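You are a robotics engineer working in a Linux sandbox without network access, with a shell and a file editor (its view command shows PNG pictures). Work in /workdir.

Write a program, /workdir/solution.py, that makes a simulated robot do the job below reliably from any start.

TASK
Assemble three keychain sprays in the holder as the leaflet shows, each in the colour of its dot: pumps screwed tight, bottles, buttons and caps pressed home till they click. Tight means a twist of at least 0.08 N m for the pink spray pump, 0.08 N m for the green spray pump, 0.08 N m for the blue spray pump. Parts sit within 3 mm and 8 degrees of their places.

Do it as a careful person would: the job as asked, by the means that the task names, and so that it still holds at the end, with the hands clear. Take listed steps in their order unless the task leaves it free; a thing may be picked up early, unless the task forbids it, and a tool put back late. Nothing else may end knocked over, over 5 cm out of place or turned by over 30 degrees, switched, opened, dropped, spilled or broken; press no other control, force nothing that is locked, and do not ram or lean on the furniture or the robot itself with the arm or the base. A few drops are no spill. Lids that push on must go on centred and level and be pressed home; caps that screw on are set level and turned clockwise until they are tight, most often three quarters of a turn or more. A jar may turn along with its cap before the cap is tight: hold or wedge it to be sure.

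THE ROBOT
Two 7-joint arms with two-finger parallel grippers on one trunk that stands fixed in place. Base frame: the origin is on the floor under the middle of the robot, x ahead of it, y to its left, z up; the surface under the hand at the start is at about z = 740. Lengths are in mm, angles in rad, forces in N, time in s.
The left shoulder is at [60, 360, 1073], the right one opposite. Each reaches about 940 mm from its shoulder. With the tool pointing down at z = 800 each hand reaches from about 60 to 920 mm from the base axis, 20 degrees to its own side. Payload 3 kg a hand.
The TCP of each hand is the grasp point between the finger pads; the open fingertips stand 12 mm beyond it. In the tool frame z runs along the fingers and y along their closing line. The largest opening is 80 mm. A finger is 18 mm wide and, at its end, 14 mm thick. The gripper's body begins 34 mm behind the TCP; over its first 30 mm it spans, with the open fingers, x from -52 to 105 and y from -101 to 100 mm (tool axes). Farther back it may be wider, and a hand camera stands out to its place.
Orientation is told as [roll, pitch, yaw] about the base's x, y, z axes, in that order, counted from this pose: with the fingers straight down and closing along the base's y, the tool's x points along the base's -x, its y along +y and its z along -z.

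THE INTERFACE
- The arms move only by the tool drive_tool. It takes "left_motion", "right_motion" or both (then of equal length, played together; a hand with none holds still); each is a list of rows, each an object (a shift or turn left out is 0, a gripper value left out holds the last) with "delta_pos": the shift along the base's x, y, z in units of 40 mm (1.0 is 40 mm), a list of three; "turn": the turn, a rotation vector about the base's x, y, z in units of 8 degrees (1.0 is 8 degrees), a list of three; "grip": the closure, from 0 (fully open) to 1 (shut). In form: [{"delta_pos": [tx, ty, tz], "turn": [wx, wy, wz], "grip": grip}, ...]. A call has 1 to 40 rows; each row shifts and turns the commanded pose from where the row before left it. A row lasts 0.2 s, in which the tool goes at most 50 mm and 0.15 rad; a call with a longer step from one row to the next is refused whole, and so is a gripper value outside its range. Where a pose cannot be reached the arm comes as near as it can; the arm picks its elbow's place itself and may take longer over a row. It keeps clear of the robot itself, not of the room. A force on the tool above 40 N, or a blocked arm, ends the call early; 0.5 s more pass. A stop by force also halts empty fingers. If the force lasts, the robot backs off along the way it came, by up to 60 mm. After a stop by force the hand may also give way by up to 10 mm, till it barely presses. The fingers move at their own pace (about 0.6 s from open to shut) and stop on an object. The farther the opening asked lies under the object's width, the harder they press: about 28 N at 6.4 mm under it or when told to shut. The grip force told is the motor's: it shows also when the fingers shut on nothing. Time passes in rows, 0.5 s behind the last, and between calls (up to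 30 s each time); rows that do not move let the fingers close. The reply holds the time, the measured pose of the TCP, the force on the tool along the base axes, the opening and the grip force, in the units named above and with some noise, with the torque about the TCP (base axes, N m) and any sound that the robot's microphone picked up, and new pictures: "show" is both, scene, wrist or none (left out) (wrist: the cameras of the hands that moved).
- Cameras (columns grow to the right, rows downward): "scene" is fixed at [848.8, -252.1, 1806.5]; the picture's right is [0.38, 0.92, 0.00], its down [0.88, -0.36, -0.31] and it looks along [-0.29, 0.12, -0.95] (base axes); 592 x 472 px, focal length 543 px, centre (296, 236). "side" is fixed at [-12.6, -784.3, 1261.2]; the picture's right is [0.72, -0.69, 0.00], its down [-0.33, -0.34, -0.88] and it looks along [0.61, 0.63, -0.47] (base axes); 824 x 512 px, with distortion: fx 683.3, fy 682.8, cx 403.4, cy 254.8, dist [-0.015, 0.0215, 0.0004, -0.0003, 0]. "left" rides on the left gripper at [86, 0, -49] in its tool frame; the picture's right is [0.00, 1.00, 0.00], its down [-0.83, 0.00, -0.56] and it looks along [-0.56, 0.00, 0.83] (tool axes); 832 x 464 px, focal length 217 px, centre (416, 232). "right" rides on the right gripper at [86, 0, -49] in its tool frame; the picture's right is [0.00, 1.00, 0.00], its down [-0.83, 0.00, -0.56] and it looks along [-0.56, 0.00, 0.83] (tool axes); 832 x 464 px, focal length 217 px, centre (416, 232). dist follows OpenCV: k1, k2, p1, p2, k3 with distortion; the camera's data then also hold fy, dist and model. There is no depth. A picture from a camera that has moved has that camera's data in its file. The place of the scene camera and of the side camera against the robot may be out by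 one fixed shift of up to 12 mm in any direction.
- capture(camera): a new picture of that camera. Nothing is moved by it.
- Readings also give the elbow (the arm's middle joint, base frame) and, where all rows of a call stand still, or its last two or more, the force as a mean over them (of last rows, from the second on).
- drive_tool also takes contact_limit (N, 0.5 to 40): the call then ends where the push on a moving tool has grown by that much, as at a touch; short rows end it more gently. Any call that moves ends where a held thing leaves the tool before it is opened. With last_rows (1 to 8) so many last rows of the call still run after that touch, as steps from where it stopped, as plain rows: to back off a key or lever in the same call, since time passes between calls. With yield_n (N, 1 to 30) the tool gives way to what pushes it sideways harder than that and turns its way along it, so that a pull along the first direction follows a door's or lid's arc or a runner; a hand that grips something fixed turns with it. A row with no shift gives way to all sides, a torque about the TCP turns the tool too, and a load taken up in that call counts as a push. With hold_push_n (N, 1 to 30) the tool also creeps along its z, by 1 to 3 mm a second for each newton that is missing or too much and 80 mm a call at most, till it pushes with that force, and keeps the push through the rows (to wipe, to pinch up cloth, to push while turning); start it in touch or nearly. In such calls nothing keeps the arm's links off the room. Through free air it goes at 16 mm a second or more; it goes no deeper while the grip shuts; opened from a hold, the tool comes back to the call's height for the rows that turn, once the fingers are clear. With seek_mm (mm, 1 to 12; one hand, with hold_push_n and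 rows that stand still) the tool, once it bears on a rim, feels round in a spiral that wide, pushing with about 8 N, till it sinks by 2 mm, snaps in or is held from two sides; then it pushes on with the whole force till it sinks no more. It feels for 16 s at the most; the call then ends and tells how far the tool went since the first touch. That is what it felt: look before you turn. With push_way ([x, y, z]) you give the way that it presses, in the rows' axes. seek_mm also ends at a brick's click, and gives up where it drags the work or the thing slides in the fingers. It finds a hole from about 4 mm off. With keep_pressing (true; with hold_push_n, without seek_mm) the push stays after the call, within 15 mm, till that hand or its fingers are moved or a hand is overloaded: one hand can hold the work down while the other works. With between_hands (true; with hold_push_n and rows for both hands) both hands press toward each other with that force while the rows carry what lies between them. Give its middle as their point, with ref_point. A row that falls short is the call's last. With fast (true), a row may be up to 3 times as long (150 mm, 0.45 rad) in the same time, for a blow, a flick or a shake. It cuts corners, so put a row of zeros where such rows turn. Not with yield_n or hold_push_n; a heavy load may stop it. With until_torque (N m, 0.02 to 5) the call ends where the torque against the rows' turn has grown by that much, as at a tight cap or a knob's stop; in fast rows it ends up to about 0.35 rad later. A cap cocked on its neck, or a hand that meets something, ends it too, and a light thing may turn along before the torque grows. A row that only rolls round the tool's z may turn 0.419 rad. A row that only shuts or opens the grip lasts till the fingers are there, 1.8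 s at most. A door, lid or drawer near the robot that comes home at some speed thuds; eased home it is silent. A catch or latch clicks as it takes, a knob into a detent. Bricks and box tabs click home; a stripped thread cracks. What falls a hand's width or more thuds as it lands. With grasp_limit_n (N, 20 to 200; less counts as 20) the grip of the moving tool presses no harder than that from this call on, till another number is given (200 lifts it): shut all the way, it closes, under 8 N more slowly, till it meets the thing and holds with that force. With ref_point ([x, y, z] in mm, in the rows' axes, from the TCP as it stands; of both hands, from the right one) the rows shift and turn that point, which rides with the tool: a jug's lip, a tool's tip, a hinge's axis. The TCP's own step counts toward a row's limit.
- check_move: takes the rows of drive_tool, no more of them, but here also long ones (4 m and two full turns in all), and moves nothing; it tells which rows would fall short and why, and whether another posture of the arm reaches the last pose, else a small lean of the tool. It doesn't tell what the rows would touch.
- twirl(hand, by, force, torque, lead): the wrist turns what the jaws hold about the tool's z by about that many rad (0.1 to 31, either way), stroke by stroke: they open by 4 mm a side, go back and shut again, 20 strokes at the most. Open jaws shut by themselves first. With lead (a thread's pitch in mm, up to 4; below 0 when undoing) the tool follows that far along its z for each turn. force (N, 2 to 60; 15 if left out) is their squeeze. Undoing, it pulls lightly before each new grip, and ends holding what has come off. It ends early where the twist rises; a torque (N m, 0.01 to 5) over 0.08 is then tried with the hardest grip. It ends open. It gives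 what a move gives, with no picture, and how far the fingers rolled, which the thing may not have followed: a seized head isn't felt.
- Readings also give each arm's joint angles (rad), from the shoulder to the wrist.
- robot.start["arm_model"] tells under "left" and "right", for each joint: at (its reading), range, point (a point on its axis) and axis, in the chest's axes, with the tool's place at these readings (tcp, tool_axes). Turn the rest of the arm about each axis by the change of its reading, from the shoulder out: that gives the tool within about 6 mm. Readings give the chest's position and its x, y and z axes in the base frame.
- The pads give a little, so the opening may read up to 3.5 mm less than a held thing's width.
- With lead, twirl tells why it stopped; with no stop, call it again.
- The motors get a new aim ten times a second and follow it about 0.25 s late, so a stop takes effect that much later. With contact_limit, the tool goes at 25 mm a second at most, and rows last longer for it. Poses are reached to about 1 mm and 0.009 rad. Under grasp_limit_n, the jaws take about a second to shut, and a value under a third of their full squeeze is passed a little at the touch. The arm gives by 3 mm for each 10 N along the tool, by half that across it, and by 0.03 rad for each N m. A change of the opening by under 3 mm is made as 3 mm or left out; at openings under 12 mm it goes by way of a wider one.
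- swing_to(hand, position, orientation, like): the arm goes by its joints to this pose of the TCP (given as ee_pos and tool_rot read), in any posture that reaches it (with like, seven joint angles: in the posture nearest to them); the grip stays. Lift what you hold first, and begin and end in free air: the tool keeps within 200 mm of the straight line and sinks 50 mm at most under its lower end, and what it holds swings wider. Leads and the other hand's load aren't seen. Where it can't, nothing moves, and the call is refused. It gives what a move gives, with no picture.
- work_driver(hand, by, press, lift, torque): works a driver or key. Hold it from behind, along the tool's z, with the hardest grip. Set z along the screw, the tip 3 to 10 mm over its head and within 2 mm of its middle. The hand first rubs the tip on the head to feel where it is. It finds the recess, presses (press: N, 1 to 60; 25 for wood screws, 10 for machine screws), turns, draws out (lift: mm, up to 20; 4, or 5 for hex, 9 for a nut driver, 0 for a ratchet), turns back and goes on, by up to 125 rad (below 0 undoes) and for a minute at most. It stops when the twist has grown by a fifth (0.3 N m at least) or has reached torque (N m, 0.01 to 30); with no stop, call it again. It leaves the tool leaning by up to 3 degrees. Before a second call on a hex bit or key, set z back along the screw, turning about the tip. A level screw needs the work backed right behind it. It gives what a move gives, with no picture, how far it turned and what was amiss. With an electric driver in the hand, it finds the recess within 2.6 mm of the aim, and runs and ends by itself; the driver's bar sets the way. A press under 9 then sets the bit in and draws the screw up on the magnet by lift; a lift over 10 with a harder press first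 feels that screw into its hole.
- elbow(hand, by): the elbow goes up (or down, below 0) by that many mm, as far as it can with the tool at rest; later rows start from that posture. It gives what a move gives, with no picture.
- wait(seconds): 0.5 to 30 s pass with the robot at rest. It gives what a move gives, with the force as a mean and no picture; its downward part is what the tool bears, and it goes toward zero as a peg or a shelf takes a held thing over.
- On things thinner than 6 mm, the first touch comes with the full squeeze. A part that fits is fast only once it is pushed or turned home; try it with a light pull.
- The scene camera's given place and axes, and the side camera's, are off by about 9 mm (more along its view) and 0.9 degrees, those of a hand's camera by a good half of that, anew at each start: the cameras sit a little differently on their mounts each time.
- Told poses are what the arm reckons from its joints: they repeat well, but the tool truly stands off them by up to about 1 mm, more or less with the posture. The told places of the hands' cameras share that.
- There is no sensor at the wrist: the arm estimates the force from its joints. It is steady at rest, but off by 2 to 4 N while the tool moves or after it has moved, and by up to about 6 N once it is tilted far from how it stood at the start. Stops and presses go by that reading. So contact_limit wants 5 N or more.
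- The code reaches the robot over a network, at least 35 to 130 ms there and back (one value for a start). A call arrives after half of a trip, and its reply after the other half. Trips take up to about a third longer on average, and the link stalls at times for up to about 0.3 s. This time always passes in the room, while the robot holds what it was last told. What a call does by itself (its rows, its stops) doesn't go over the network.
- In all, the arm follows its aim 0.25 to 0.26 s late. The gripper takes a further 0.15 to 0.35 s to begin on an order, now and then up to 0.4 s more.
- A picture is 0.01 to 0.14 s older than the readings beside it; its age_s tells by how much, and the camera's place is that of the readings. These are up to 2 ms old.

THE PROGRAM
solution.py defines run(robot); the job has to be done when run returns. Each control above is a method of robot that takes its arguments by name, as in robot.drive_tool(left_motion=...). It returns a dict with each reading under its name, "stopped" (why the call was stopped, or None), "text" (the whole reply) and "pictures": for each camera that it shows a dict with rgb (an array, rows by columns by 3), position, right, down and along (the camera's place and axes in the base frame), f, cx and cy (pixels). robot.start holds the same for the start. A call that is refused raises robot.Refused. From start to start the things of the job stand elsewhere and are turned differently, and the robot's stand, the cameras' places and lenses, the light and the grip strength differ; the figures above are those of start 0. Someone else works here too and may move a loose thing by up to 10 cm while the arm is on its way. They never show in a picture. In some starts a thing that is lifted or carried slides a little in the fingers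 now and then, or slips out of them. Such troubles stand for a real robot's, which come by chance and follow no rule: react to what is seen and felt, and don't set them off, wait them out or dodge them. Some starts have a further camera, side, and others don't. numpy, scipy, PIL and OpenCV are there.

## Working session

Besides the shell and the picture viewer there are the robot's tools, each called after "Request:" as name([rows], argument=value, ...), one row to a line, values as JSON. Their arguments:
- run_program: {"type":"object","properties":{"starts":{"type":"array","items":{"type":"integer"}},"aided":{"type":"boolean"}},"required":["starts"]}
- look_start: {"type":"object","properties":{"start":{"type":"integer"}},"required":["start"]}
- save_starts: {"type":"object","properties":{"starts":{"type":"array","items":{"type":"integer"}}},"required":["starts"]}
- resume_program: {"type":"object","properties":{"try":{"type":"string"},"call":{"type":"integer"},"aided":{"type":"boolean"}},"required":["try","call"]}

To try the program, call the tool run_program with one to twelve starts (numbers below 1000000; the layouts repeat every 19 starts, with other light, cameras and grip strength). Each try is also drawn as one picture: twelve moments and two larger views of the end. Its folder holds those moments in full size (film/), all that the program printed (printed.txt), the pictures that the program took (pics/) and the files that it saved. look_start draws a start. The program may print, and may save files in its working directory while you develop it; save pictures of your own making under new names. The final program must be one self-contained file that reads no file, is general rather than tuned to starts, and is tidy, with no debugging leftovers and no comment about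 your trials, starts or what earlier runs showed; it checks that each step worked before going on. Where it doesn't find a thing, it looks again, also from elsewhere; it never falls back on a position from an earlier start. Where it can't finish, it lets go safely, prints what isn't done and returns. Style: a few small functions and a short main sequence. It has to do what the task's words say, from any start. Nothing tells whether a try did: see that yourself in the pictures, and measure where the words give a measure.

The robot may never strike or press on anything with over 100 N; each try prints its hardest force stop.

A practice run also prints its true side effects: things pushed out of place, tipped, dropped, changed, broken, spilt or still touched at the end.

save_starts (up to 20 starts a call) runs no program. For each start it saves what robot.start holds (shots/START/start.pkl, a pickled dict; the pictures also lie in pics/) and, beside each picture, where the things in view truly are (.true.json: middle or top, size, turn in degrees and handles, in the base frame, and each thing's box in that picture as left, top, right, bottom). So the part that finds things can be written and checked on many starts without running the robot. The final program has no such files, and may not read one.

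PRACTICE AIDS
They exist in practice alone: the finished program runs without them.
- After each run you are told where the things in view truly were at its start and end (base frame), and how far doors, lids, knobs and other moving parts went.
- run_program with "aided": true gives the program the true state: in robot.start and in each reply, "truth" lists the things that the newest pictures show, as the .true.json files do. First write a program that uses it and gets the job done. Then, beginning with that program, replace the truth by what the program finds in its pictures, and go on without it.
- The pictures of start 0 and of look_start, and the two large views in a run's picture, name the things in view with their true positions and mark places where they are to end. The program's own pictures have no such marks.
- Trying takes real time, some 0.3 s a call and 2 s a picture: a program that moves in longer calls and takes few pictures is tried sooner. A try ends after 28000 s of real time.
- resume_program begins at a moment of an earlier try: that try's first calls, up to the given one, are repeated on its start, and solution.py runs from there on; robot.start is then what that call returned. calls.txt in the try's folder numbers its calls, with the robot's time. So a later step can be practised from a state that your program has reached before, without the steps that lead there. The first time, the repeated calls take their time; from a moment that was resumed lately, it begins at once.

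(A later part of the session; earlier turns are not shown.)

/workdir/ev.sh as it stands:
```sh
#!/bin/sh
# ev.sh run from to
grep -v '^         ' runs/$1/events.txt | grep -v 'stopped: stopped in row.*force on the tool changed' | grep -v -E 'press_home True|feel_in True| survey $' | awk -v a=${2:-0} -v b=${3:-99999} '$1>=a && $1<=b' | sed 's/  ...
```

Request:
run_program(starts=[142,143,144,145,146,147,151,152,156,167,168,169], aided=true)

```text
start 142: the program ran to its end; ended at 1329 s after 768 calls; force stops 0; side effects: none; picture: runs/026_start142/film.png
truly, at the start (base frame, mm): pink bottle bumper middle [476.0, 415.0, 757.0], turned -174.0 degrees; pink key ring collar middle [493.0, 351.0, 762.0], turned -180.0 degrees; green bottle bumper middle [676.0, 267.0, 759.0], turned -84.0 degrees; green key ring collar middle [493.0, 211.0, 762.0], turned -180.0 degrees; blue bottle bumper middle [657.0, 184.0, 759.0], turned -37.0 degrees; blue key ring collar middle [493.0, 281.0, 762.0], turned -180.0 degrees; pink mini bottle middle [452.0, -31.0, 765.0], turned -137.0 degrees; pink spray pump middle [707.0, -102.0, 760.0], turned 75.0 degrees; pink spray button middle [651.0, -60.0, 754.0], turned 175.0 degrees; pink dust cap middle [443.0, -341.0, 760.0], turned -54.0 degrees; green mini bottle middle [666.0, 35.0, 765.0], turned 32.0 degrees; green spray pump middle [706.0, -34.0, 763.0], turned -172.0 degrees; green spray button middle [541.0, -366.0, 754.0], turned 175.0 degrees; green dust cap middle [662.0, -123.0, 760.0], turned -98.0 degrees; blue mini bottle middle [458.0, 99.0, 765.0], turned 51.0 degrees; blue spray pump middle [362.0, -149.0, 752.0], turned 23.0 degrees
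truly, at the end (base frame, mm): pink bottle bumper middle [591.0, 86.0, 769.0], turned -179.0 degrees; pink key ring collar middle [580.0, 87.0, 830.0], turned -179.0 degrees; green bottle bumper middle [592.0, 7.0, 769.0], turned -90.0 degrees; green key ring collar middle [580.0, 6.0, 830.0], turned -177.0 degrees; blue bottle bumper middle [591.0, -74.0, 769.0], turned 1.0 degrees; blue key ring collar middle [580.0, -74.0, 830.0], turned -178.0 degrees; pink mini bottle middle [591.0, 86.0, 802.0], turned -89.0 degrees; pink spray pump middle [591.0, 86.0, 814.0], turned -80.0 degrees; pink spray button middle [591.0, 86.0, 861.0], turned -90.0 degrees; pink dust cap middle [591.0, 86.0, 860.0], turned -54.0 degrees; green mini bottle middle [592.0, 7.0, 802.0], turned 180.0 degrees; green spray pump middle [592.0, 7.0, 814.0], turned -86.0 degrees; green spray button middle [592.0, 7.0, 861.0], turned -90.0 degrees; green dust cap middle [592.0, 7.0, 860.0], turned -98.0 degrees; blue mini bottle middle [591.0, -74.0, 802.0], turned -179.0 degrees; blue spray pump middle [591.0, -74.0, 814.0], turned 94.0 degrees
calls 768 t 1329.4

start 143: the program ran to its end; ended at 2602 s after 1472 calls; force stops 1, the hardest at 40 N; side effects: none; picture: runs/026_start143/film.png
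truly, at the start (base frame, mm): pink bottle bumper middle [568.0, 30.0, 759.0], turned 30.0 degrees; pink key ring collar middle [593.0, 351.0, 762.0], turned 180.0 degrees; green bottle bumper middle [713.0, 387.0, 759.0], turned 52.0 degrees; green key ring collar middle [593.0, 211.0, 762.0], turned -180.0 degrees; blue bottle bumper middle [706.0, 272.0, 759.0], turned 56.0 degrees; blue key ring collar middle [593.0, 281.0, 762.0], turned 180.0 degrees; pink mini bottle middle [782.0, 403.0, 765.0], turned 94.0 degrees; pink spray pump middle [517.0, -232.0, 751.0], turned 161.0 degrees; pink spray button middle [622.0, -107.0, 754.0], turned -89.0 degrees; pink dust cap middle [740.0, -168.0, 760.0], turned -108.0 degrees; green mini bottle middle [800.0, 3.0, 765.0], turned -93.0 degrees; green spray pump middle [598.0, -51.0, 760.0], turned 61.0 degrees; green spray button middle [605.0, -378.0, 754.0], turned 134.0 degrees; green dust cap middle [688.0, -356.0, 760.0], turned -159.0 degrees; blue mini bottle middle [548.0, 162.0, 765.0], turned 171.0 degrees; blue spray pump middle [772.0, -102.0, 760.0], turned -66.0 degrees
truly, at the end (base frame, mm): pink bottle bumper middle [713.0, 88.0, 769.0], turned 94.0 degrees; pink key ring collar middle [701.0, 87.0, 830.0], turned -176.0 degrees; green bottle bumper middle [719.0, 2.0, 785.0], turned 6.0 degrees; green key ring collar middle [714.0, -60.0, 781.0], turned -174.0 degrees; blue bottle bumper middle [779.0, -149.0, 769.0], turned 62.0 degrees; blue key ring collar middle [734.0, -191.0, 761.0], turned 143.0 degrees; pink mini bottle middle [713.0, 88.0, 802.0], turned 94.0 degrees; pink spray pump middle [713.0, 88.0, 814.0], turned -29.0 degrees; pink spray button middle [713.0, 88.0, 861.0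], turned -89.0 degrees; pink dust cap middle [718.0, -270.0, 760.0], turned 154.0 degrees; green mini bottle middle [722.0, -31.0, 785.0], turned -174.0 degrees; green spray pump middle [723.0, -43.0, 785.0], turned 6.0 degrees; green spray button middle [728.0, -90.0, 785.0], turned 7.0 degrees; green dust cap middle [599.0, -209.0, 759.0], turned 162.0 degrees; blue mini bottle middle [759.0, -176.0, 766.0], turned -36.0 degrees; blue spray pump middle [752.0, -186.0, 765.0], turned -62.0 degrees
Trouble: the blue button slipped out of the hand
Trouble: there is no way to take the blue button
Trouble: the right arm was stopped on its way
Trouble: the blue button was not found
Trouble: the blue button was not found
Trouble: the blue button was not found
Trouble: the blue button was not found
Trouble: the blue button was not found
Trouble: the blue button was not found
Trouble: the blue button was not found
Trouble: the blue button was not found
Trouble: the blue button was not found
Trouble: the blue button was not found
Trouble: the blue button was not found
Trouble: the blue button was not found
Trouble: the blue button was not found
Trouble: the blue button was not found
Trouble: the blue button was not found
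joints
    return self.call('swing_to', hand=self.name, position=tool[:3, 3].tolist(), orientation=angles.tolist(),
           ~~~~~~~~~^^^^^^^^^^^^^^^^^^^^^^^^^^^^^^^^^^^^^^^^^^^^^^^^^^^^^^^^^^^^^^^^^^^^^^^^^^^^^^^^^^^^^^^^
                     like=posture.tolist())['stopped']
                     ^^^^^^^^^^^^^^^^^^^^^^
  File "solution.py", line 475, in call
    reply = getattr(self.robot, control)(**arguments)
  File "solution.py", line 1785, in call
    if s.t > 2600: raise RuntimeError('dev time limit')
                   ^^^^^^^^^^^^^^^^^^^^^^^^^^^^^^^^^^^^
RuntimeError: dev time limit

calls 1473 t 2602.4

start 144: the program ran to its end; ended at 1421 s after 815 calls; force stops 0; side effects: none; picture: runs/026_start144/film.png
truly, at the start (base frame, mm): pink bottle bumper middle [771.0, 453.0, 759.0], turned -17.0 degrees; pink key ring collar middle [593.0, 401.0, 762.0], turned -180.0 degrees; green bottle bumper middle [567.0, 137.0, 759.0], turned -7.0 degrees; green key ring collar middle [593.0, 261.0, 762.0], turned -180.0 degrees; blue bottle bumper middle [811.0, 352.0, 759.0], turned -63.0 degrees; blue key ring collar middle [593.0, 331.0, 762.0], turned -180.0 degrees; pink mini bottle middle [526.0, 242.0, 765.0], turned 179.0 degrees; pink spray pump middle [485.0, -307.0, 751.0], turned -161.0 degrees; pink spray button middle [626.0, 33.0, 754.0], turned -36.0 degrees; pink dust cap middle [595.0, 67.0, 760.0], turned 8.0 degrees; green mini bottle middle [745.0, 271.0, 765.0], turned -157.0 degrees; green spray pump middle [714.0, -402.0, 751.0], turned -138.0 degrees; green spray button middle [813.0, -117.0, 754.0], turned -57.0 degrees; green dust cap middle [557.0, -133.0, 760.0], turned -117.0 degrees; blue mini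 bottle middle [773.0, 91.0, 765.0], turned 144.0 degrees; blue spray pump middle [636.0, -163.0, 760.0], turned 152.0 degrees
truly, at the end (base frame, mm): pink bottle bumper middle [691.0, 136.0, 769.0], turned 0.0 degrees; pink key ring collar middle [678.0, 136.0, 829.0], turned 180.0 degrees; green bottle bumper middle [691.0, 57.0, 769.0], turned 0.0 degrees; green key ring collar middle [678.0, 56.0, 829.0], turned 180.0 degrees; blue bottle bumper middle [691.0, -23.0, 769.0], turned -90.0 degrees; blue key ring collar middle [680.0, -23.0, 830.0], turned 179.0 degrees; pink mini bottle middle [691.0, 136.0, 802.0], turned 90.0 degrees; pink spray pump middle [691.0, 136.0, 815.0], turned 38.0 degrees; pink spray button middle [691.0, 136.0, 861.0], turned -89.0 degrees; pink dust cap middle [691.0, 136.0, 860.0], turned 7.0 degrees; green mini bottle middle [691.0, 57.0, 802.0], turned -180.0 degrees; green spray pump middle [691.0, 57.0, 814.0], turned 148.0 degrees; green spray button middle [691.0, 57.0, 861.0], turned -90.0 degrees; green dust cap middle [691.0, 57.0, 860.0], turned -117.0 degrees; blue mini bottle middle [691.0, -23.0, 802.0], turned 180.0 degrees; blue spray pump middle [691.0, -23.0, 814.0], turned -93.0 degrees
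calls 815 t 1420.6

start 145: the program ran to its end; ended at 1592 s after 934 calls; force stops 0; side effects: none; picture: runs/026_start145/film.png
truly, at the start (base frame, mm): pink bottle bumper middle [547.0, 420.0, 756.0], turned 95.0 degrees; pink key ring collar middle [543.0, 351.0, 762.0], turned -180.0 degrees; green bottle bumper middle [552.0, 120.0, 759.0], turned -33.0 degrees; green key ring collar middle [543.0, 211.0, 762.0], turned -180.0 degrees; blue bottle bumper middle [719.0, -14.0, 759.0], turned 79.0 degrees; blue key ring collar middle [543.0, 281.0, 762.0], turned -180.0 degrees; pink mini bottle middle [710.0, 276.0, 765.0], turned -49.0 degrees; pink spray pump middle [652.0, -419.0, 751.0], turned -92.0 degrees; pink spray button middle [451.0, -375.0, 746.0], turned -138.0 degrees; pink dust cap middle [485.0, 84.0, 760.0], turned -44.0 degrees; green mini bottle middle [620.0, 366.0, 765.0], turned -51.0 degrees; green spray pump middle [560.0, 36.0, 760.0], turned 138.0 degrees; green spray button middle [665.0, -160.0, 754.0], turned -126.0 degrees; green dust cap middle [567.0, -235.0, 760.0], turned -84.0 degrees; blue mini bottle middle [774.0, 382.0, 763.0], turned 0.0 degrees; blue spray pump middle [599.0, -151.0, 760.0], turned 102.0 degrees
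truly, at the end (base frame, mm): pink bottle bumper middle [641.0, 86.0, 769.0], turned 90.0 degrees; pink key ring collar middle [630.0, 86.0, 830.0], turned -180.0 degrees; green bottle bumper middle [642.0, 7.0, 769.0], turned 0.0 degrees; green key ring collar middle [629.0, 6.0, 829.0], turned 180.0 degrees; blue bottle bumper middle [643.0, -74.0, 769.0], turned 90.0 degrees; blue key ring collar middle [631.0, -75.0, 830.0], turned -179.0 degrees; pink mini bottle middle [641.0, 86.0, 802.0], turned 90.0 degrees; pink spray pump middle [641.0, 86.0, 814.0], turned 31.0 degrees; pink spray button middle [641.0, 86.0, 861.0], turned -86.0 degrees; pink dust cap middle [641.0, 86.0, 860.0], turned -43.0 degrees; green mini bottle middle [642.0, 7.0, 802.0], turned -180.0 degrees; green spray pump middle [642.0, 7.0, 815.0], turned 151.0 degrees; green spray button middle [642.0, 7.0, 861.0], turned -89.0 degrees; green dust cap middle [642.0, 7.0, 860.0], turned -84.0 degrees; blue mini bottle middle [643.0, -74.0, 802.0], turned -180.0 degrees; blue spray pump middle [643.0, -74.0, 814.0], turned -92.0 degrees
Trouble: the pink bumper is not where it was
Trouble: the fingers missed the green pump
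calls 934 t 1592.5

start 146: the program ran to its end; ended at 1323 s after 756 calls; force stops 0; side effects: none; picture: runs/026_start146/film.png
truly, at the start (base frame, mm): pink bottle bumper middle [622.0, 389.0, 759.0], turned -158.0 degrees; pink key ring collar middle [443.0, 351.0, 762.0], turned -180.0 degrees; green bottle bumper middle [583.0, 276.0, 759.0], turned 15.0 degrees; green key ring collar middle [443.0, 211.0, 762.0], turned -180.0 degrees; blue bottle bumper middle [642.0, 115.0, 759.0], turned -13.0 degrees; blue key ring collar middle [443.0, 281.0, 762.0], turned -180.0 degrees; pink mini bottle middle [658.0, 23.0, 765.0], turned 22.0 degrees; pink spray pump middle [387.0, -152.0, 760.0], turned 151.0 degrees; pink spray button middle [585.0, -198.0, 754.0], turned 144.0 degrees; pink dust cap middle [493.0, -304.0, 760.0], turned -19.0 degrees; green mini bottle middle [368.0, 316.0, 764.0], turned -180.0 degrees; green spray pump middle [394.0, -398.0, 760.0], turned -167.0 degrees; green spray button middle [565.0, -367.0, 754.0], turned -95.0 degrees; green dust cap middle [625.0, -123.0, 760.0], turned 151.0 degrees; blue mini bottle middle [511.0, 224.0, 765.0], turned -102.0 degrees; blue spray pump middle [521.0, -388.0, 760.0], turned -140.0 degrees
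truly, at the end (base frame, mm): pink bottle bumper middle [544.0, 85.0, 769.0], turned -91.0 degrees; pink key ring collar middle [531.0, 86.0, 829.0], turned 179.0 degrees; green bottle bumper middle [542.0, 5.0, 769.0], turned -1.0 degrees; green key ring collar middle [529.0, 5.0, 829.0], turned 179.0 degrees; blue bottle bumper middle [542.0, -75.0, 769.0], turned 0.0 degrees; blue key ring collar middle [530.0, -76.0, 830.0], turned 179.0 degrees; pink mini bottle middle [544.0, 85.0, 802.0], turned 89.0 degrees; pink spray pump middle [544.0, 85.0, 814.0], turned -86.0 degrees; pink spray button middle [544.0, 85.0, 861.0], turned -91.0 degrees; pink dust cap middle [544.0, 85.0, 860.0], turned -20.0 degrees; green mini bottle middle [542.0, 5.0, 802.0], turned 179.0 degrees; green spray pump middle [542.0, 5.0, 814.0], turned -108.0 degrees; green spray button middle [542.0, 5.0, 861.0], turned -87.0 degrees; green dust cap middle [542.0, 5.0, 860.0], turned 150.0 degrees; blue mini bottle middle [542.0, -75.0, 802.0], turned -180.0 degrees; blue spray pump middle [542.0, -75.0, 814.0], turned -91.0 degrees
calls 756 t 1323.1

start 147: the program ran to its end; ended at 1321 s after 787 calls; force stops 1, the hardest at 40 N; side effects: none; picture: runs/026_start147/film.png
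truly, at the start (base frame, mm): pink bottle bumper middle [465.0, 40.0, 757.0], turned -162.0 degrees; pink key ring collar middle [543.0, 351.0, 762.0], turned 180.0 degrees; green bottle bumper middle [561.0, 75.0, 759.0], turned -9.0 degrees; green key ring collar middle [543.0, 211.0, 762.0], turned -180.0 degrees; blue bottle bumper middle [740.0, 113.0, 759.0], turned 24.0 degrees; blue key ring collar middle [543.0, 281.0, 762.0], turned -180.0 degrees; pink mini bottle middle [481.0, 393.0, 765.0], turned 165.0 degrees; pink spray pump middle [532.0, -104.0, 760.0], turned 114.0 degrees; pink spray button middle [493.0, -150.0, 754.0], turned 108.0 degrees; pink dust cap middle [776.0, -314.0, 752.0], turned 137.0 degrees; green mini bottle middle [655.0, 414.0, 764.0], turned 90.0 degrees; green spray pump middle [570.0, -197.0, 760.0], turned 14.0 degrees; green spray button middle [615.0, -304.0, 754.0], turned 61.0 degrees; green dust cap middle [690.0, -376.0, 760.0], turned -159.0 degrees; blue mini bottle middle [565.0, 420.0, 762.0], turned 91.0 degrees; blue spray pump middle [478.0, -266.0, 752.0], turned -37.0 degrees
truly, at the end (base frame, mm): pink bottle bumper middle [641.0, 86.0, 769.0], turned -89.0 degrees; pink key ring collar middle [629.0, 86.0, 830.0], turned -179.0 degrees; green bottle bumper middle [641.0, 6.0, 769.0], turned 0.0 degrees; green key ring collar middle [630.0, 7.0, 830.0], turned -179.0 degrees; blue bottle bumper middle [641.0, -74.0, 769.0], turned 1.0 degrees; blue key ring collar middle [630.0, -73.0, 830.0], turned -179.0 degrees; pink mini bottle middle [641.0, 86.0, 802.0], turned 90.0 degrees; pink spray pump middle [641.0, 86.0, 814.0], turned -13.0 degrees; pink spray button middle [641.0, 86.0, 861.0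], turned -87.0 degrees; pink dust cap middle [641.0, 86.0, 860.0], turned 136.0 degrees; green mini bottle middle [641.0, 6.0, 802.0], turned 90.0 degrees; green spray pump middle [641.0, 6.0, 814.0], turned -81.0 degrees; green spray button middle [641.0, 6.0, 861.0], turned -89.0 degrees; green dust cap middle [641.0, 6.0, 860.0], turned 171.0 degrees; blue mini bottle middle [641.0, -74.0, 802.0], turned -179.0 degrees; blue spray pump middle [641.0, -74.0, 814.0], turned -89.0 degrees
calls 787 t 1321.2

start 151: the program ran to its end; ended at 1528 s after 898 calls; force stops 0; side effects: none; picture: runs/026_start151/film.png
truly, at the start (base frame, mm): pink bottle bumper middle [556.0, -15.0, 759.0], turned -38.0 degrees; pink key ring collar middle [543.0, 301.0, 762.0], turned -180.0 degrees; green bottle bumper middle [544.0, 59.0, 759.0], turned -21.0 degrees; green key ring collar middle [543.0, 161.0, 762.0], turned -180.0 degrees; blue bottle bumper middle [512.0, -112.0, 759.0], turned 175.0 degrees; blue key ring collar middle [543.0, 231.0, 762.0], turned -180.0 degrees; pink mini bottle middle [485.0, 69.0, 765.0], turned -4.0 degrees; pink spray pump middle [747.0, -509.0, 752.0], turned 132.0 degrees; pink spray button middle [677.0, -363.0, 754.0], turned 148.0 degrees; pink dust cap middle [566.0, -200.0, 760.0], turned 82.0 degrees; green mini bottle middle [731.0, 40.0, 765.0], turned 115.0 degrees; green spray pump middle [744.0, -208.0, 760.0], turned -93.0 degrees; green spray button middle [668.0, -414.0, 754.0], turned 149.0 degrees; green dust cap middle [736.0, -153.0, 760.0], turned 95.0 degrees; blue mini bottle middle [477.0, 203.0, 765.0], turned 164.0 degrees; blue spray pump middle [544.0, -285.0, 760.0], turned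 173.0 degrees
truly, at the end (base frame, mm): pink bottle bumper middle [641.0, 37.0, 769.0], turned -90.0 degrees; pink key ring collar middle [628.0, 36.0, 829.0], turned -179.0 degrees; green bottle bumper middle [641.0, -43.0, 769.0], turned 1.0 degrees; green key ring collar middle [630.0, -44.0, 830.0], turned -179.0 degrees; blue bottle bumper middle [641.0, -123.0, 769.0], turned -180.0 degrees; blue key ring collar middle [628.0, -123.0, 830.0], turned 180.0 degrees; pink mini bottle middle [641.0, 37.0, 802.0], turned 90.0 degrees; pink spray pump middle [641.0, 37.0, 814.0], turned 90.0 degrees; pink spray button middle [641.0, 37.0, 861.0], turned -88.0 degrees; pink dust cap middle [641.0, 37.0, 860.0], turned 84.0 degrees; green mini bottle middle [641.0, -43.0, 802.0], turned -179.0 degrees; green spray pump middle [641.0, -43.0, 814.0], turned -89.0 degrees; green spray button middle [641.0, -43.0, 861.0], turned -92.0 degrees; green dust cap middle [641.0, -43.0, 860.0], turned 94.0 degrees; blue mini bottle middle [641.0, -123.0, 802.0], turned -180.0 degrees; blue spray pump middle [641.0, -123.0, 814.0], turned -90.0 degrees
Trouble: the green bumper could not be brought out
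Trouble: the blue button does not show in the hand
calls 898 t 1528.1

start 152: the program ran to its end; ended at 1493 s after 864 calls; force stops 0; side effects: none; picture: runs/026_start152/film.png
truly, at the start (base frame, mm): pink bottle bumper middle [554.0, 93.0, 759.0], turned -150.0 degrees; pink key ring collar middle [543.0, 301.0, 762.0], turned -180.0 degrees; green bottle bumper middle [605.0, 328.0, 759.0], turned -78.0 degrees; green key ring collar middle [543.0, 161.0, 762.0], turned -180.0 degrees; blue bottle bumper middle [608.0, 238.0, 759.0], turned -13.0 degrees; blue key ring collar middle [543.0, 231.0, 762.0], turned -180.0 degrees; pink mini bottle middle [465.0, 3.0, 764.0], turned -180.0 degrees; pink spray pump middle [557.0, -564.0, 751.0], turned -139.0 degrees; pink spray button middle [559.0, -159.0, 754.0], turned -73.0 degrees; pink dust cap middle [636.0, -436.0, 760.0], turned 125.0 degrees; green mini bottle middle [735.0, 175.0, 765.0], turned -11.0 degrees; green spray pump middle [758.0, -6.0, 760.0], turned -66.0 degrees; green spray button middle [716.0, -452.0, 746.0], turned 178.0 degrees; green dust cap middle [484.0, -381.0, 760.0], turned 144.0 degrees; blue mini bottle middle [682.0, 221.0, 765.0], turned 57.0 degrees; blue spray pump middle [778.0, -345.0, 760.0], turned -47.0 degrees
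truly, at the end (base frame, mm): pink bottle bumper middle [642.0, 36.0, 769.0], turned -89.0 degrees; pink key ring collar middle [629.0, 37.0, 829.0], turned -179.0 degrees; green bottle bumper middle [642.0, -43.0, 769.0], turned -90.0 degrees; green key ring collar middle [629.0, -43.0, 829.0], turned -180.0 degrees; blue bottle bumper middle [642.0, -124.0, 769.0], turned 0.0 degrees; blue key ring collar middle [629.0, -124.0, 830.0], turned 179.0 degrees; pink mini bottle middle [642.0, 36.0, 802.0], turned 91.0 degrees; pink spray pump middle [642.0, 36.0, 814.0], turned -144.0 degrees; pink spray button middle [642.0, 36.0, 861.0], turned -90.0 degrees; pink dust cap middle [642.0, 36.0, 860.0], turned 124.0 degrees; green mini bottle middle [642.0, -43.0, 802.0], turned 180.0 degrees; green spray pump middle [642.0, -43.0, 814.0], turned -91.0 degrees; green spray button middle [642.0, -43.0, 861.0], turned -90.0 degrees; green dust cap middle [642.0, -43.0, 860.0], turned 144.0 degrees; blue mini bottle middle [642.0, -124.0, 802.0], turned -180.0 degrees; blue spray pump middle [642.0, -124.0, 814.0], turned -87.0 degrees
calls 864 t 1493.3

start 156: the program ran to its end; ended at 1598 s after 920 calls; force stops 0; side effects: none; picture: runs/026_start156/film.png
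truly, at the start (base frame, mm): pink bottle bumper middle [464.0, 511.0, 758.0], turned -178.0 degrees; pink key ring collar middle [443.0, 451.0, 762.0], turned -180.0 degrees; green bottle bumper middle [630.0, 373.0, 759.0], turned -89.0 degrees; green key ring collar middle [443.0, 311.0, 762.0], turned -180.0 degrees; blue bottle bumper middle [640.0, 293.0, 759.0], turned -100.0 degrees; blue key ring collar middle [443.0, 381.0, 762.0], turned -180.0 degrees; pink mini bottle middle [358.0, 404.0, 761.0], turned -180.0 degrees; pink spray pump middle [634.0, -296.0, 760.0], turned 74.0 degrees; pink spray button middle [376.0, 31.0, 754.0], turned -47.0 degrees; pink dust cap middle [468.0, -321.0, 751.0], turned -10.0 degrees; green mini bottle middle [403.0, 498.0, 765.0], turned -39.0 degrees; green spray pump middle [428.0, -127.0, 760.0], turned 154.0 degrees; green spray button middle [639.0, -31.0, 754.0], turned 52.0 degrees; green dust cap middle [528.0, -129.0, 760.0], turned -40.0 degrees; blue mini bottle middle [617.0, 220.0, 765.0], turned -116.0 degrees; blue spray pump middle [465.0, -2.0, 764.0], turned 161.0 degrees
truly, at the end (base frame, mm): pink bottle bumper middle [541.0, 186.0, 769.0], turned 180.0 degrees; pink key ring collar middle [528.0, 186.0, 829.0], turned 179.0 degrees; green bottle bumper middle [541.0, 106.0, 769.0], turned 0.0 degrees; green key ring collar middle [528.0, 107.0, 829.0], turned -180.0 degrees; blue bottle bumper middle [541.0, 26.0, 769.0], turned -90.0 degrees; blue key ring collar middle [529.0, 26.0, 830.0], turned -179.0 degrees; pink mini bottle middle [541.0, 186.0, 802.0], turned 90.0 degrees; pink spray pump middle [541.0, 186.0, 814.0], turned -86.0 degrees; pink spray button middle [541.0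, 186.0, 861.0], turned -88.0 degrees; pink dust cap middle [541.0, 186.0, 860.0], turned -137.0 degrees; green mini bottle middle [541.0, 106.0, 802.0], turned -180.0 degrees; green spray pump middle [541.0, 106.0, 814.0], turned -87.0 degrees; green dust cap middle [541.0, 106.0, 860.0], turned -41.0 degrees; blue mini bottle middle [541.0, 26.0, 802.0], turned -180.0 degrees; blue spray pump middle [541.0, 26.0, 814.0], turned 93.0 degrees; blue spray button middle [541.0, 26.0, 861.0], turned -89.0 degrees
Trouble: the green bumper is not where it was
calls 920 t 1597.7

start 167: the program ran to its end; ended at 1477 s after 861 calls; force stops 0; side effects: none; picture: runs/026_start167/film.png
truly, at the start (base frame, mm): pink bottle bumper middle [526.0, 37.0, 759.0], turned 111.0 degrees; pink key ring collar middle [593.0, 351.0, 762.0], turned -180.0 degrees; green bottle bumper middle [558.0, 140.0, 759.0], turned -104.0 degrees; green key ring collar middle [593.0, 211.0, 762.0], turned -180.0 degrees; blue bottle bumper middle [559.0, -29.0, 759.0], turned -36.0 degrees; blue key ring collar middle [593.0, 281.0, 762.0], turned -180.0 degrees; pink mini bottle middle [604.0, 72.0, 765.0], turned 110.0 degrees; pink spray pump middle [826.0, -96.0, 751.0], turned -6.0 degrees; pink spray button middle [587.0, 27.0, 754.0], turned -136.0 degrees; pink dust cap middle [757.0, -134.0, 760.0], turned 166.0 degrees; green mini bottle middle [681.0, 296.0, 765.0], turned 25.0 degrees; green spray pump middle [744.0, -399.0, 760.0], turned -158.0 degrees; green spray button middle [543.0, -350.0, 754.0], turned -42.0 degrees; green dust cap middle [503.0, -101.0, 751.0], turned -90.0 degrees; blue mini bottle middle [849.0, 264.0, 757.0], turned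 17.0 degrees; blue spray pump middle [620.0, -313.0, 760.0], turned 123.0 degrees
truly, at the end (base frame, mm): pink bottle bumper middle [691.0, 86.0, 769.0], turned 90.0 degrees; pink key ring collar middle [680.0, 86.0, 830.0], turned -179.0 degrees; green bottle bumper middle [691.0, 6.0, 769.0], turned -90.0 degrees; green key ring collar middle [679.0, 5.0, 830.0], turned -178.0 degrees; blue bottle bumper middle [691.0, -73.0, 769.0], turned -91.0 degrees; blue key ring collar middle [679.0, -74.0, 830.0], turned 179.0 degrees; pink mini bottle middle [691.0, 86.0, 802.0], turned 90.0 degrees; pink spray pump middle [691.0, 86.0, 814.0], turned -34.0 degrees; pink dust cap middle [692.0, 86.0, 860.0], turned 166.0 degrees; green mini bottle middle [691.0, 6.0, 802.0], turned 180.0 degrees; green spray pump middle [691.0, 6.0, 814.0], turned -94.0 degrees; green spray button middle [691.0, 6.0, 861.0], turned -91.0 degrees; green dust cap middle [691.0, 6.0, 860.0], turned 163.0 degrees; blue mini bottle middle [691.0, -73.0, 802.0], turned 89.0 degrees; blue spray pump middle [691.0, -73.0, 814.0], turned -92.0 degrees; blue spray button middle [691.0, -73.0, 861.0], turned -88.0 degrees
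calls 861 t 1476.5

start 168: the program ran to its end; ended at 1677 s after 962 calls; force stops 0; side effects: none; picture: runs/026_start168/film.png
truly, at the start (base frame, mm): pink bottle bumper middle [428.0, 488.0, 759.0], turned 172.0 degrees; pink key ring collar middle [493.0, 451.0, 762.0], turned 180.0 degrees; green bottle bumper middle [421.0, 270.0, 758.0], turned -129.0 degrees; green key ring collar middle [493.0, 311.0, 762.0], turned -180.0 degrees; blue bottle bumper middle [692.0, 190.0, 759.0], turned -4.0 degrees; blue key ring collar middle [493.0, 381.0, 762.0], turned 180.0 degrees; pink mini bottle middle [669.0, 30.0, 765.0], turned 166.0 degrees; pink spray pump middle [577.0, -120.0, 760.0], turned 52.0 degrees; pink spray button middle [457.0, -183.0, 754.0], turned 120.0 degrees; pink dust cap middle [457.0, 146.0, 760.0], turned -87.0 degrees; green mini bottle middle [480.0, 502.0, 765.0], turned 85.0 degrees; green spray pump middle [618.0, -266.0, 760.0], turned 146.0 degrees; green spray button middle [722.0, -82.0, 747.0], turned -88.0 degrees; green dust cap middle [665.0, -291.0, 760.0], turned -147.0 degrees; blue mini bottle middle [458.0, 199.0, 765.0], turned 142.0 degrees; blue spray pump middle [456.0, -49.0, 760.0], turned 127.0 degrees
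truly, at the end (base frame, mm): pink bottle bumper middle [591.0, 185.0, 769.0], turned -179.0 degrees; pink key ring collar middle [580.0, 184.0, 830.0], turned -179.0 degrees; green bottle bumper middle [591.0, 105.0, 769.0], turned -91.0 degrees; green key ring collar middle [579.0, 105.0, 830.0], turned -180.0 degrees; blue bottle bumper middle [591.0, 25.0, 769.0], turned 1.0 degrees; blue key ring collar middle [578.0, 25.0, 829.0], turned -179.0 degrees; pink mini bottle middle [591.0, 185.0, 802.0], turned 90.0 degrees; pink spray pump middle [591.0, 185.0, 814.0], turned -88.0 degrees; pink spray button middle [591.0, 185.0, 861.0], turned -92.0 degrees; pink dust cap middle [591.0, 185.0, 860.0], turned -89.0 degrees; green mini bottle middle [591.0, 105.0, 802.0], turned 179.0 degrees; green spray pump middle [591.0, 105.0, 814.0], turned -95.0 degrees; green spray button middle [591.0, 105.0, 861.0], turned -90.0 degrees; green dust cap middle [591.0, 105.0, 860.0], turned -145.0 degrees; blue mini bottle middle [591.0, 25.0, 802.0], turned -179.0 degrees; blue spray pump middle [591.0, 25.0, 814.0], turned -89.0 degrees
Trouble: the right hand met something
Trouble: there is no room to pass the pink pump on
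calls 962 t 1677.1

start 169: the program ran to its end; ended at 1472 s after 823 calls; force stops 0; side effects: none; picture: runs/026_start169/film.png
truly, at the start (base frame, mm): pink bottle bumper middle [823.0, 265.0, 757.0], turned 174.0 degrees; pink key ring collar middle [593.0, 351.0, 762.0], turned -180.0 degrees; green bottle bumper middle [520.0, 176.0, 758.0], turned 123.0 degrees; green key ring collar middle [593.0, 211.0, 762.0], turned -180.0 degrees; blue bottle bumper middle [515.0, 279.0, 757.0], turned 109.0 degrees; blue key ring collar middle [593.0, 281.0, 762.0], turned -180.0 degrees; pink mini bottle middle [675.0, 191.0, 765.0], turned -32.0 degrees; pink spray pump middle [561.0, -82.0, 760.0], turned 92.0 degrees; pink spray button middle [592.0, -235.0, 754.0], turned -87.0 degrees; pink dust cap middle [638.0, -234.0, 760.0], turned 6.0 degrees; green mini bottle middle [725.0, 338.0, 765.0], turned 73.0 degrees; green spray pump middle [761.0, 121.0, 760.0], turned 160.0 degrees; green spray button middle [776.0, -157.0, 754.0], turned -177.0 degrees; green dust cap middle [749.0, -12.0, 760.0], turned 165.0 degrees; blue mini bottle middle [835.0, 341.0, 761.0], turned 0.0 degrees; blue spray pump middle [740.0, -324.0, 760.0], turned -175.0 degrees
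truly, at the end (base frame, mm): pink bottle bumper middle [694.0, 87.0, 769.0], turned -180.0 degrees; pink key ring collar middle [681.0, 86.0, 829.0], turned -178.0 degrees; green bottle bumper middle [694.0, 7.0, 769.0], turned -179.0 degrees; green key ring collar middle [681.0, 7.0, 830.0], turned 180.0 degrees; blue bottle bumper middle [694.0, -73.0, 769.0], turned 91.0 degrees; blue key ring collar middle [682.0, -73.0, 830.0], turned -179.0 degrees; pink mini bottle middle [694.0, 87.0, 802.0], turned 90.0 degrees; pink spray pump middle [694.0, 87.0, 814.0], turned -98.0 degrees; pink spray button middle [694.0, 87.0, 861.0], turned -93.0 degrees; pink dust cap middle [694.0, 87.0, 860.0], turned 6.0 degrees; green mini bottle middle [694.0, 7.0, 802.0], turned -180.0 degrees; green spray pump middle [694.0, 7.0, 814.0], turned 93.0 degrees; green spray button middle [694.0, 7.0, 861.0], turned -92.0 degrees; green dust cap middle [694.0, 7.0, 860.0], turned 166.0 degrees; blue mini bottle middle [694.0, -73.0, 802.0], turned -179.0 degrees; blue spray pump middle [694.0, -73.0, 814.0], turned -88.0 degrees
calls 823 t 1472.0
```

```bash
cd /workdir; export OMP_NUM_THREADS=1 OPENBLAS_NUM_THREADS=1; grep -n "TROUBLE" runs/026_start143/events.txt | head -20; awk '$1>690 && $1<900 || $1 ~ /[a-z]/' runs/026_start143/events.txt | tail -n +19 | cut -c1-170 | head -70
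```

```text
52: 172    308 TROUBLE the blue button slipped out of the hand
73: 213    382 TROUBLE there is no way to take the blue button
276: 965   1736 TROUBLE the right arm was stopped on its way
282: 999   1793 TROUBLE the blue button was not found
288:1031   1848 TROUBLE the blue button was not found
294:1063   1904 TROUBLE the blue button was not found
300:1095   1959 TROUBLE the blue button was not found
306:1127   2014 TROUBLE the blue button was not found
312:1159   2069 TROUBLE the blue button was not found
318:1191   2124 TROUBLE the blue button was not found
324:1223   2177 TROUBLE the blue button was not found
330:1255   2230 TROUBLE the blue button was not found
336:1287   2287 TROUBLE the blue button was not found
342:1319   2342 TROUBLE the blue button was not found
348:1351   2398 TROUBLE the blue button was not found
354:1383   2451 TROUBLE the blue button was not found
360:1415   2506 TROUBLE the blue button was not found
366:1447   2561 TROUBLE the blue button was not found
         pink bumper [567 30 759] err [-0.8 0.4 -0.1] tilt 1/0
         green bumper [712 387 759] err [-1.2 0.5 0.1] tilt 7/0
         blue bumper [705 273 759] err [-0.8 1.1 -0.1] tilt 2/0
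         pink bottle [773 409 764] err [-1.1 1.1 -1.4] tilt 90/90
         green bottle [598 -240 763] err [0.4 0.7 -1.6] tilt 90/90
         blue bottle [556 161 764] err [-0.9 0.0 -0.9] tilt 90/90
         pink collar [604 352 762] err [-1.6 0.6 -0.1] tilt 1/0 yaw 180/180.0
         green collar [604 212 762] err [-1.3 0.7 0.1] tilt 1/0 yaw -180/-180.0
         blue collar [604 282 762] err [-1.5 0.7 0.1] tilt 1/0 yaw -180/180.0
         pink pump [582 -322 758] err [-0.8 0.6 -0.9] tilt 89/89
         green pump [584 -152 759] err [-0.1 0.3 -0.4] tilt 89/87
         blue pump [657 -281 759] err [-0.3 0.7 -0.8] tilt 91/90
         pink button [682 -187 754] err [-0.5 0.8 -0.4] tilt 2/0 yaw 0/-89.0
         green button [605 -378 753] err [-0.1 0.1 -0.9] tilt 1/0 yaw 0/134.0
         blue button [794 -336 754] 
         pink cap [740 -167 759] err [-0.1 0.6 -1.3] tilt 1/0
         green cap [688 -355 758] err [-0.0 0.7 -1.7] tilt 1/0
         blue cap [539 -67 759]  cpu 10.5
         pink bumper [567 30 759] err [-0.6 0.5 0.5] tilt 2/0
         green bumper [712 388 759] err [-1.4 0.6 -0.1] tilt 5/0
         blue bumper [705 273 759] err [-1.0 1.0 0.1] tilt 3/0
         pink bottle [773 409 763] err [-0.8 1.6 -1.7] tilt 89/90
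         green bottle [598 -240 763] err [0.4 0.6 -2.0] tilt 90/90
         blue bottle [556 161 764] err [-1.0 0.4 -0.9] tilt 90/90
         pink collar [604 352 762] err [-1.8 0.7 0.2] tilt 1/0 yaw 179/180.0
         green collar [604 212 762] err [-1.5 0.8 0.0] tilt 1/0 yaw 180/-180.0
         blue collar [604 282 762] err [-1.6 0.7 0.4] tilt 1/0 yaw 179/180.0
         pink pump [582 -322 759] err [0.4 1.8 -0.5] tilt 90/89
         green pump [584 -152 759] err [-0.0 0.3 -1.1] tilt 89/87
         blue pump [657 -281 759] err [0.9 0.6 -1.2] tilt 91/90
         pink button [682 -188 754] err [-0.3 0.4 0.3] tilt 4/0 yaw 0/-89.0
         green button [605 -378 753] err [0.2 0.2 -0.9] tilt 0/0 yaw -0/134.0
         blue button [794 -336 754] 
         pink cap [740 -167 759] err [-0.2 0.7 -0.8] tilt 1/0
         green cap [688 -355 758] err [0.1 0.8 -1.6] tilt 1/0
         blue cap [540 -67 759]  cpu 11.1
 692   1205       stopped: the twist at the wrist rose to the torque asked for
 692   1257 screw_tight True z 1.2 
 698   1264 bearing green collar -1.0 err [-1.5 0.0 -0.3] tilt 0/0 yaw -180/-180.0 
 699   1266 fit_part DONE green pump err [-0.0 0.1 -0.3] tilt 0/0 
 707   1280 inspect blue pump right err [0.7 0.6 -0.3] tilt 90/90 
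 715   1294 take blue pump right pass cost 2.9 w 1.3 
 723   1305 measure_hold blue pump right slide 2.0 d(tool) [-1.8 -0.0 0.6] [0.0 -0.3 0.0] err [-0.5 -1.4 -0.4] tilt 45/45 
 731   1318 hand_over blue pump to left w 23.1 
 740   1333 measure_hold blue pump left slide 3.2 d(tool) [2.7 -0.3 -0.8] [-0.0 -1.3 0.0] err [0.6 0.7 -2.6] tilt 1/0 
 743   1340       stopped: stopped in row 8 (left hand): the force on the tool changed by as much
 743   1342 lower blue pump over 4.0 F [0.2 1.2 0.6] 
 743   1342 feel_in True [0.5 -0.2 4.0] 
 746   1344       stopped: the twist at the wrist rose to the torque asked for
 746   1396 screw_tight True z 0.4 
 752   1403 bearing blue collar 1.0 err [-1.3 1.1 -0.3] tilt 0/0 yaw -180/-179.0 
 753   1405 fit_part DONE blue pump err [-0.8 0.1 0.7] tilt 0/0 
 762   1419 inspect pink button right err [-0.9 0.1 0.2] tilt 0/0 yaw -0/-89.0 
 762   1419 orient pink button True views 2 err [-0.9 0.1 0.2] tilt 0/0 yaw -177/-89.0 
 771   1435 take pink button right fit cost 1.5 w 11.9 
 774   1439 measure_hold pink button right slide 0.3 d(tool) [0.0 -0.0 0.0] [0.0 0.0 0.0] err [-1.1 -0.8 -0.4] tilt 0/0 yaw -180/-91.0 
 777   1441        heard: snap
 777   1441       stopped: stopped in row 9 (right hand): the force on the tool changed by as muc
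 777   1444 lower pink button over -0.5 F [-0.3 -1.1 -2.0] 
 777   1444 press True F [-0.3 -1.1 -2.0] z 868.9 
 777   1444 feel_in True [0.1 0.1 -0.5] 
 783   1449 bearing pink button -1.9 err [-0.2 -0.1 -0.3] tilt 0/0 yaw -180/-91.0 
 784   1450 fit_part DONE pink button err [-0.2 -0.1 -0.3] tilt 0/0 yaw -180/-91.0 
 792   1463 inspect green button right err [0.9 0.2 0.2] tilt 0/0 yaw -0/134.0 
 796   1471 orient green button True views 3 err [-0.1 1.0 0.2] tilt 0/0 yaw 45/134.0 
 804   1485 take green button right fit cost 0.2 w 12.1 
 807   1489 measure_hold green button right slide 0.9 d(tool) [0.0 0.0 0.0] [0.0 0.0 0.0] err [-1.8 -0.1 -0.4] tilt 0/0 yaw -180/-114.0 
 810   1492        heard: snap
 810   1492       stopped: stopped in row 9 (right hand): the force on the tool changed by as muc
 810   1494 lower green button over -0.1 F [-0.3 -0.6 -1.0] 
```

View /workdir/runs/026_start143/film.png

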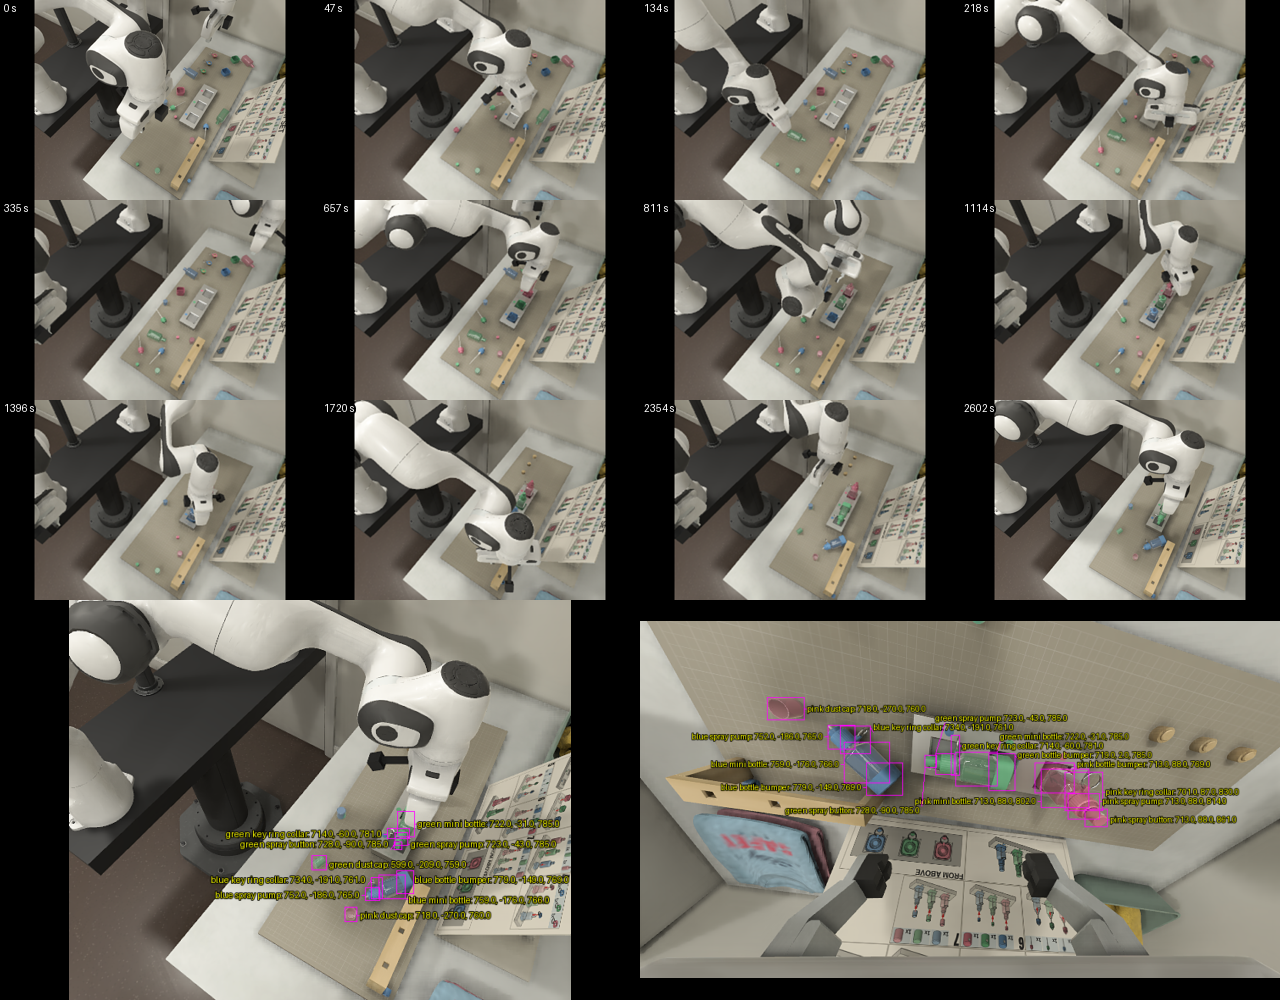

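```bash
cd /workdir; export OMP_NUM_THREADS=1 OPENBLAS_NUM_THREADS=1; head -20 runs/026_start143/events.txt | grep button; ./ev.sh 026_start143 140 215 | grep -v "^  *[a-z]" | uniq| cut -c1-170; python cl.py 026_start143 160 174; ./ev.sh 026_start143 815 999 | uniq| cut -c1-170; python cl.py 026_start143 950 972
```

```text
         pink button [622 -107 754] err [-0.5 0.2 0.2] tilt 2/0 yaw -0/-89.0
         green button [605 -378 753] err [0.1 0.0 -0.9] tilt 0/0 yaw 0/134.0
         blue button [810 -317 753] 
 146 262 take pink button right move cost 0.9 w 12.1 
 150 268 lower pink button over -0.3 F [-0.4 -1.2 2.2] 
 154 273 set_down right 
 163 288 inspect blue button right 
 171 304 take blue button right move cost 1.6 w 12.1 
 172 304 stopped: stopped (right hand): the held thing left the tool; the commanded pose
 172 308 TROUBLE the blue button slipped out of the hand
 213 382 inspect blue button right 
 213 382 TROUBLE there is no way to take the blue button
160 capture right
161 swing r to [810 -318 877] [0 -0 -180] -> [810.5 -318.9 877.2] [0 0 -180] F[1 -2 -1] w80.1
162 swing r to [810 -317 859] [0 -0 80] -> [810.1 -317 859.4] [0 -0 80] F[0 -0 -2] w80.1
163 capture right
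164 drive r 1r grip 24 grasp_l=200 -> [810.2 -317 859.6] [0 -0 80] F[-0 -0 -2] w23.3
165 swing r to [823 -315 808] [-0 10 3] -> [823.3 -314.9 807.3] [-0 10 3] F[0 -1 -0] w23.3
166 capture right
167 drive r 1r [-2.4 -0.3 -11.5] -> [820.6 -315.5 796.6] [-0 10 3] F[0 1 -1] w23.3
168 drive r 11r [-5.6 -0.1 -33.3] contact=7 -> [815.4 -315.4 763.7] [-0 10 3] F[0 -0 -1] w23.3
169 drive r 1r grip 0 grasp_l=200 -> [815.4 -315.3 763.7] [-0 10 2] F[1 -0 -1] w12.1
170 drive r 1r [2.1 -0.2 13.4] -> [817 -315.6 776.8] [-0 10 3] F[1 -0 -0] w12.1
171 drive r 16r [0.5 0.1 50.3] contact=7 -> [817.4 -315.8 826.5] [-0 10 3] F[-0 -1 -2] w12.1
172 swing r to [797 -293 851] [0 1 91] -> [803.4 -298 846.7] [0 2 78] F[-0 -1 -1] w0.0 STOP
173 drive r 1r grip 14 grasp_l=200 -> [803.7 -297.6 846.6] [0 2 78] F[-0 -1 -1] w14.1
174 drive r 5r [0.8 2.3 60 ] -> [804.6 -294.8 906.4] [0 2 78] F[0 0 -2] w14.1
 816 1499 bearing green button -24.8 err [-1.0 -0.1 -0.3] tilt 0/0 yaw -180/-113.0 
 824 1509 bearing green button 1.5 err [-1.0 0.9 -0.3] tilt 0/0 yaw -180/-88.0 
 825 1511 fit_part DONE green button err [-1.0 0.9 -0.3] tilt 0/0 yaw -180/-88.0 
 834 1523 inspect blue button right 
 834 1523 orient blue button True views 2 
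 841 1536 inspect green cap right err [0.3 0.5 -0.3] tilt 0/0 
 849 1550 take green cap right move cost 0.3 w 21.1 
 853 1558 lower green cap over -0.4 F [-0.3 -1.7 0.9] 
 857 1563 set_down right 
 866 1576 inspect blue button right 
 866 1576 orient blue button True views 2 
 876 1594 inspect pink cap right err [-1.0 0.6 -0.8] tilt 10/0 
 884 1609 take pink cap right move cost 0.5 w 21.3 
 888 1616 lower pink cap over 0.3 F [0.2 -0.7 -0.9] 
 890 1618 set_down right 
 898 1629 inspect blue button right 
 898 1629 orient blue button True views 2 
 904 1640 inspect pink cap right err [0.1 0.7 -0.3] tilt 0/0 
 914 1657 take pink cap right move cost 0.4 w 21.1 
 918 1663 lower pink cap over -0.6 F [0.1 -0.9 -0.5] 
 922 1668 set_down right 
 930 1679 inspect blue button right 
 930 1679 orient blue button True views 2 
 936 1689 inspect pink cap right err [0.5 1.0 -0.3] tilt 0/0 
 944 1704 take pink cap right move cost 0.3 w 21.1 
 948 1710 lower pink cap over -0.8 F [1.0 -1.7 1.8] 
 952 1715 set_down right 
 960 1726 inspect blue button right 
 960 1726 orient blue button True views 2 
 964 1732 stopped: stopped (right hand): the force on the tool passed its limit at 40 N (
 965 1736 TROUBLE the right arm was stopped on its way
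 999 1793 TROUBLE the blue button was not found
950 drive r 1r [0 0 1] -> [666.6 -233.4 763 ] [0 5 140] F[1 -1 -2] w21.1
951 drive r 1r grip 33 grasp_l=200 -> [666.5 -233.4 763 ] [0 5 140] F[1 -1 -2] w33.0
952 drive r 2r [-2.8 2.4 44.8] -> [663.8 -230.4 807.3] [0 5 140] F[2 -2 -1] w33.0
953 drive r 1r grip 80 grasp_l=200 -> [663.9 -230.2 807.4] [0 5 140] F[2 -2 -1] w80.1
954 swing r to [664 -231 877] [-0 5 140] -> [663.4 -230.9 877.5] [0 5 140] F[-0 -0 -2] w80.1
955 swing r to [772 -297 877] [-0 -0 120] -> [772 -297.9 877.2] [0 0 120] F[-1 -0 -2] w80.1
956 swing r to [772 -297 801] [0 -0 120] -> [772.4 -297 801.9] [0 0 120] F[0 0 -2] w80.1
957 capture right
958 swing r to [752 -352 877] [0 -0 20] -> [752.2 -351.8 876.5] [0 0 20] F[-1 -1 -2] w80.1
959 swing r to [752 -351 801] [0 -0 20] -> [752.1 -351.2 801.3] [0 0 20] F[0 0 -2] w80.1
960 capture right
961 drive r 1r grip 23 grasp_l=200 -> [752.4 -357.4 801.2] [-0 0 19] F[2 -11 -2] w24.0
962 swing r to [752 -358 927] [-0 0 19] -> [749.7 -356.7 917 ] [-0 1 19] F[-1 2 -16] w23.3
963 swing r to [810 -349 873] [3 7 10] -> [810.3 -349.7 874.2] [3 7 10] F[1 -1 -2] w22.9
964 swing r to [814 -339 810] [4 14 1] -> [822.1 -343.2 834.4] [2 12 1] F[0 -1 2] w22.9 STOP
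965 swing r to [810 -349 873] [3 7 10] -> [810.2 -349.3 873.3] [3 7 10] F[0 -0 -2] w22.9
966 swing r to [649 -483 1031] [2 3 4] -> [649.5 -483.2 1031.8] [2 3 5] F[-1 -0 -3] w22.9
967 swing r to [400 -513 1040] [0 -0 0] -> [400.3 -513.3 1040.2] [0 0 0] F[1 -1 -0] w22.9
968 drive l 1r grip 80 grasp_l=200 -> [399.9 426.3 1040.3] [0 0 0] F[-1 0 0] w80.1
969 swing l to [606 276 947] [0 -0 0] -> [606.2 276 946.7] [0 0 0] F[-1 2 -0] w80.1
970 capture left
971 swing l to [626 6 947] [0 -0 0] -> [626 7 946.1] [0 0 0] F[-0 1 0] w80.1
972 capture left
```

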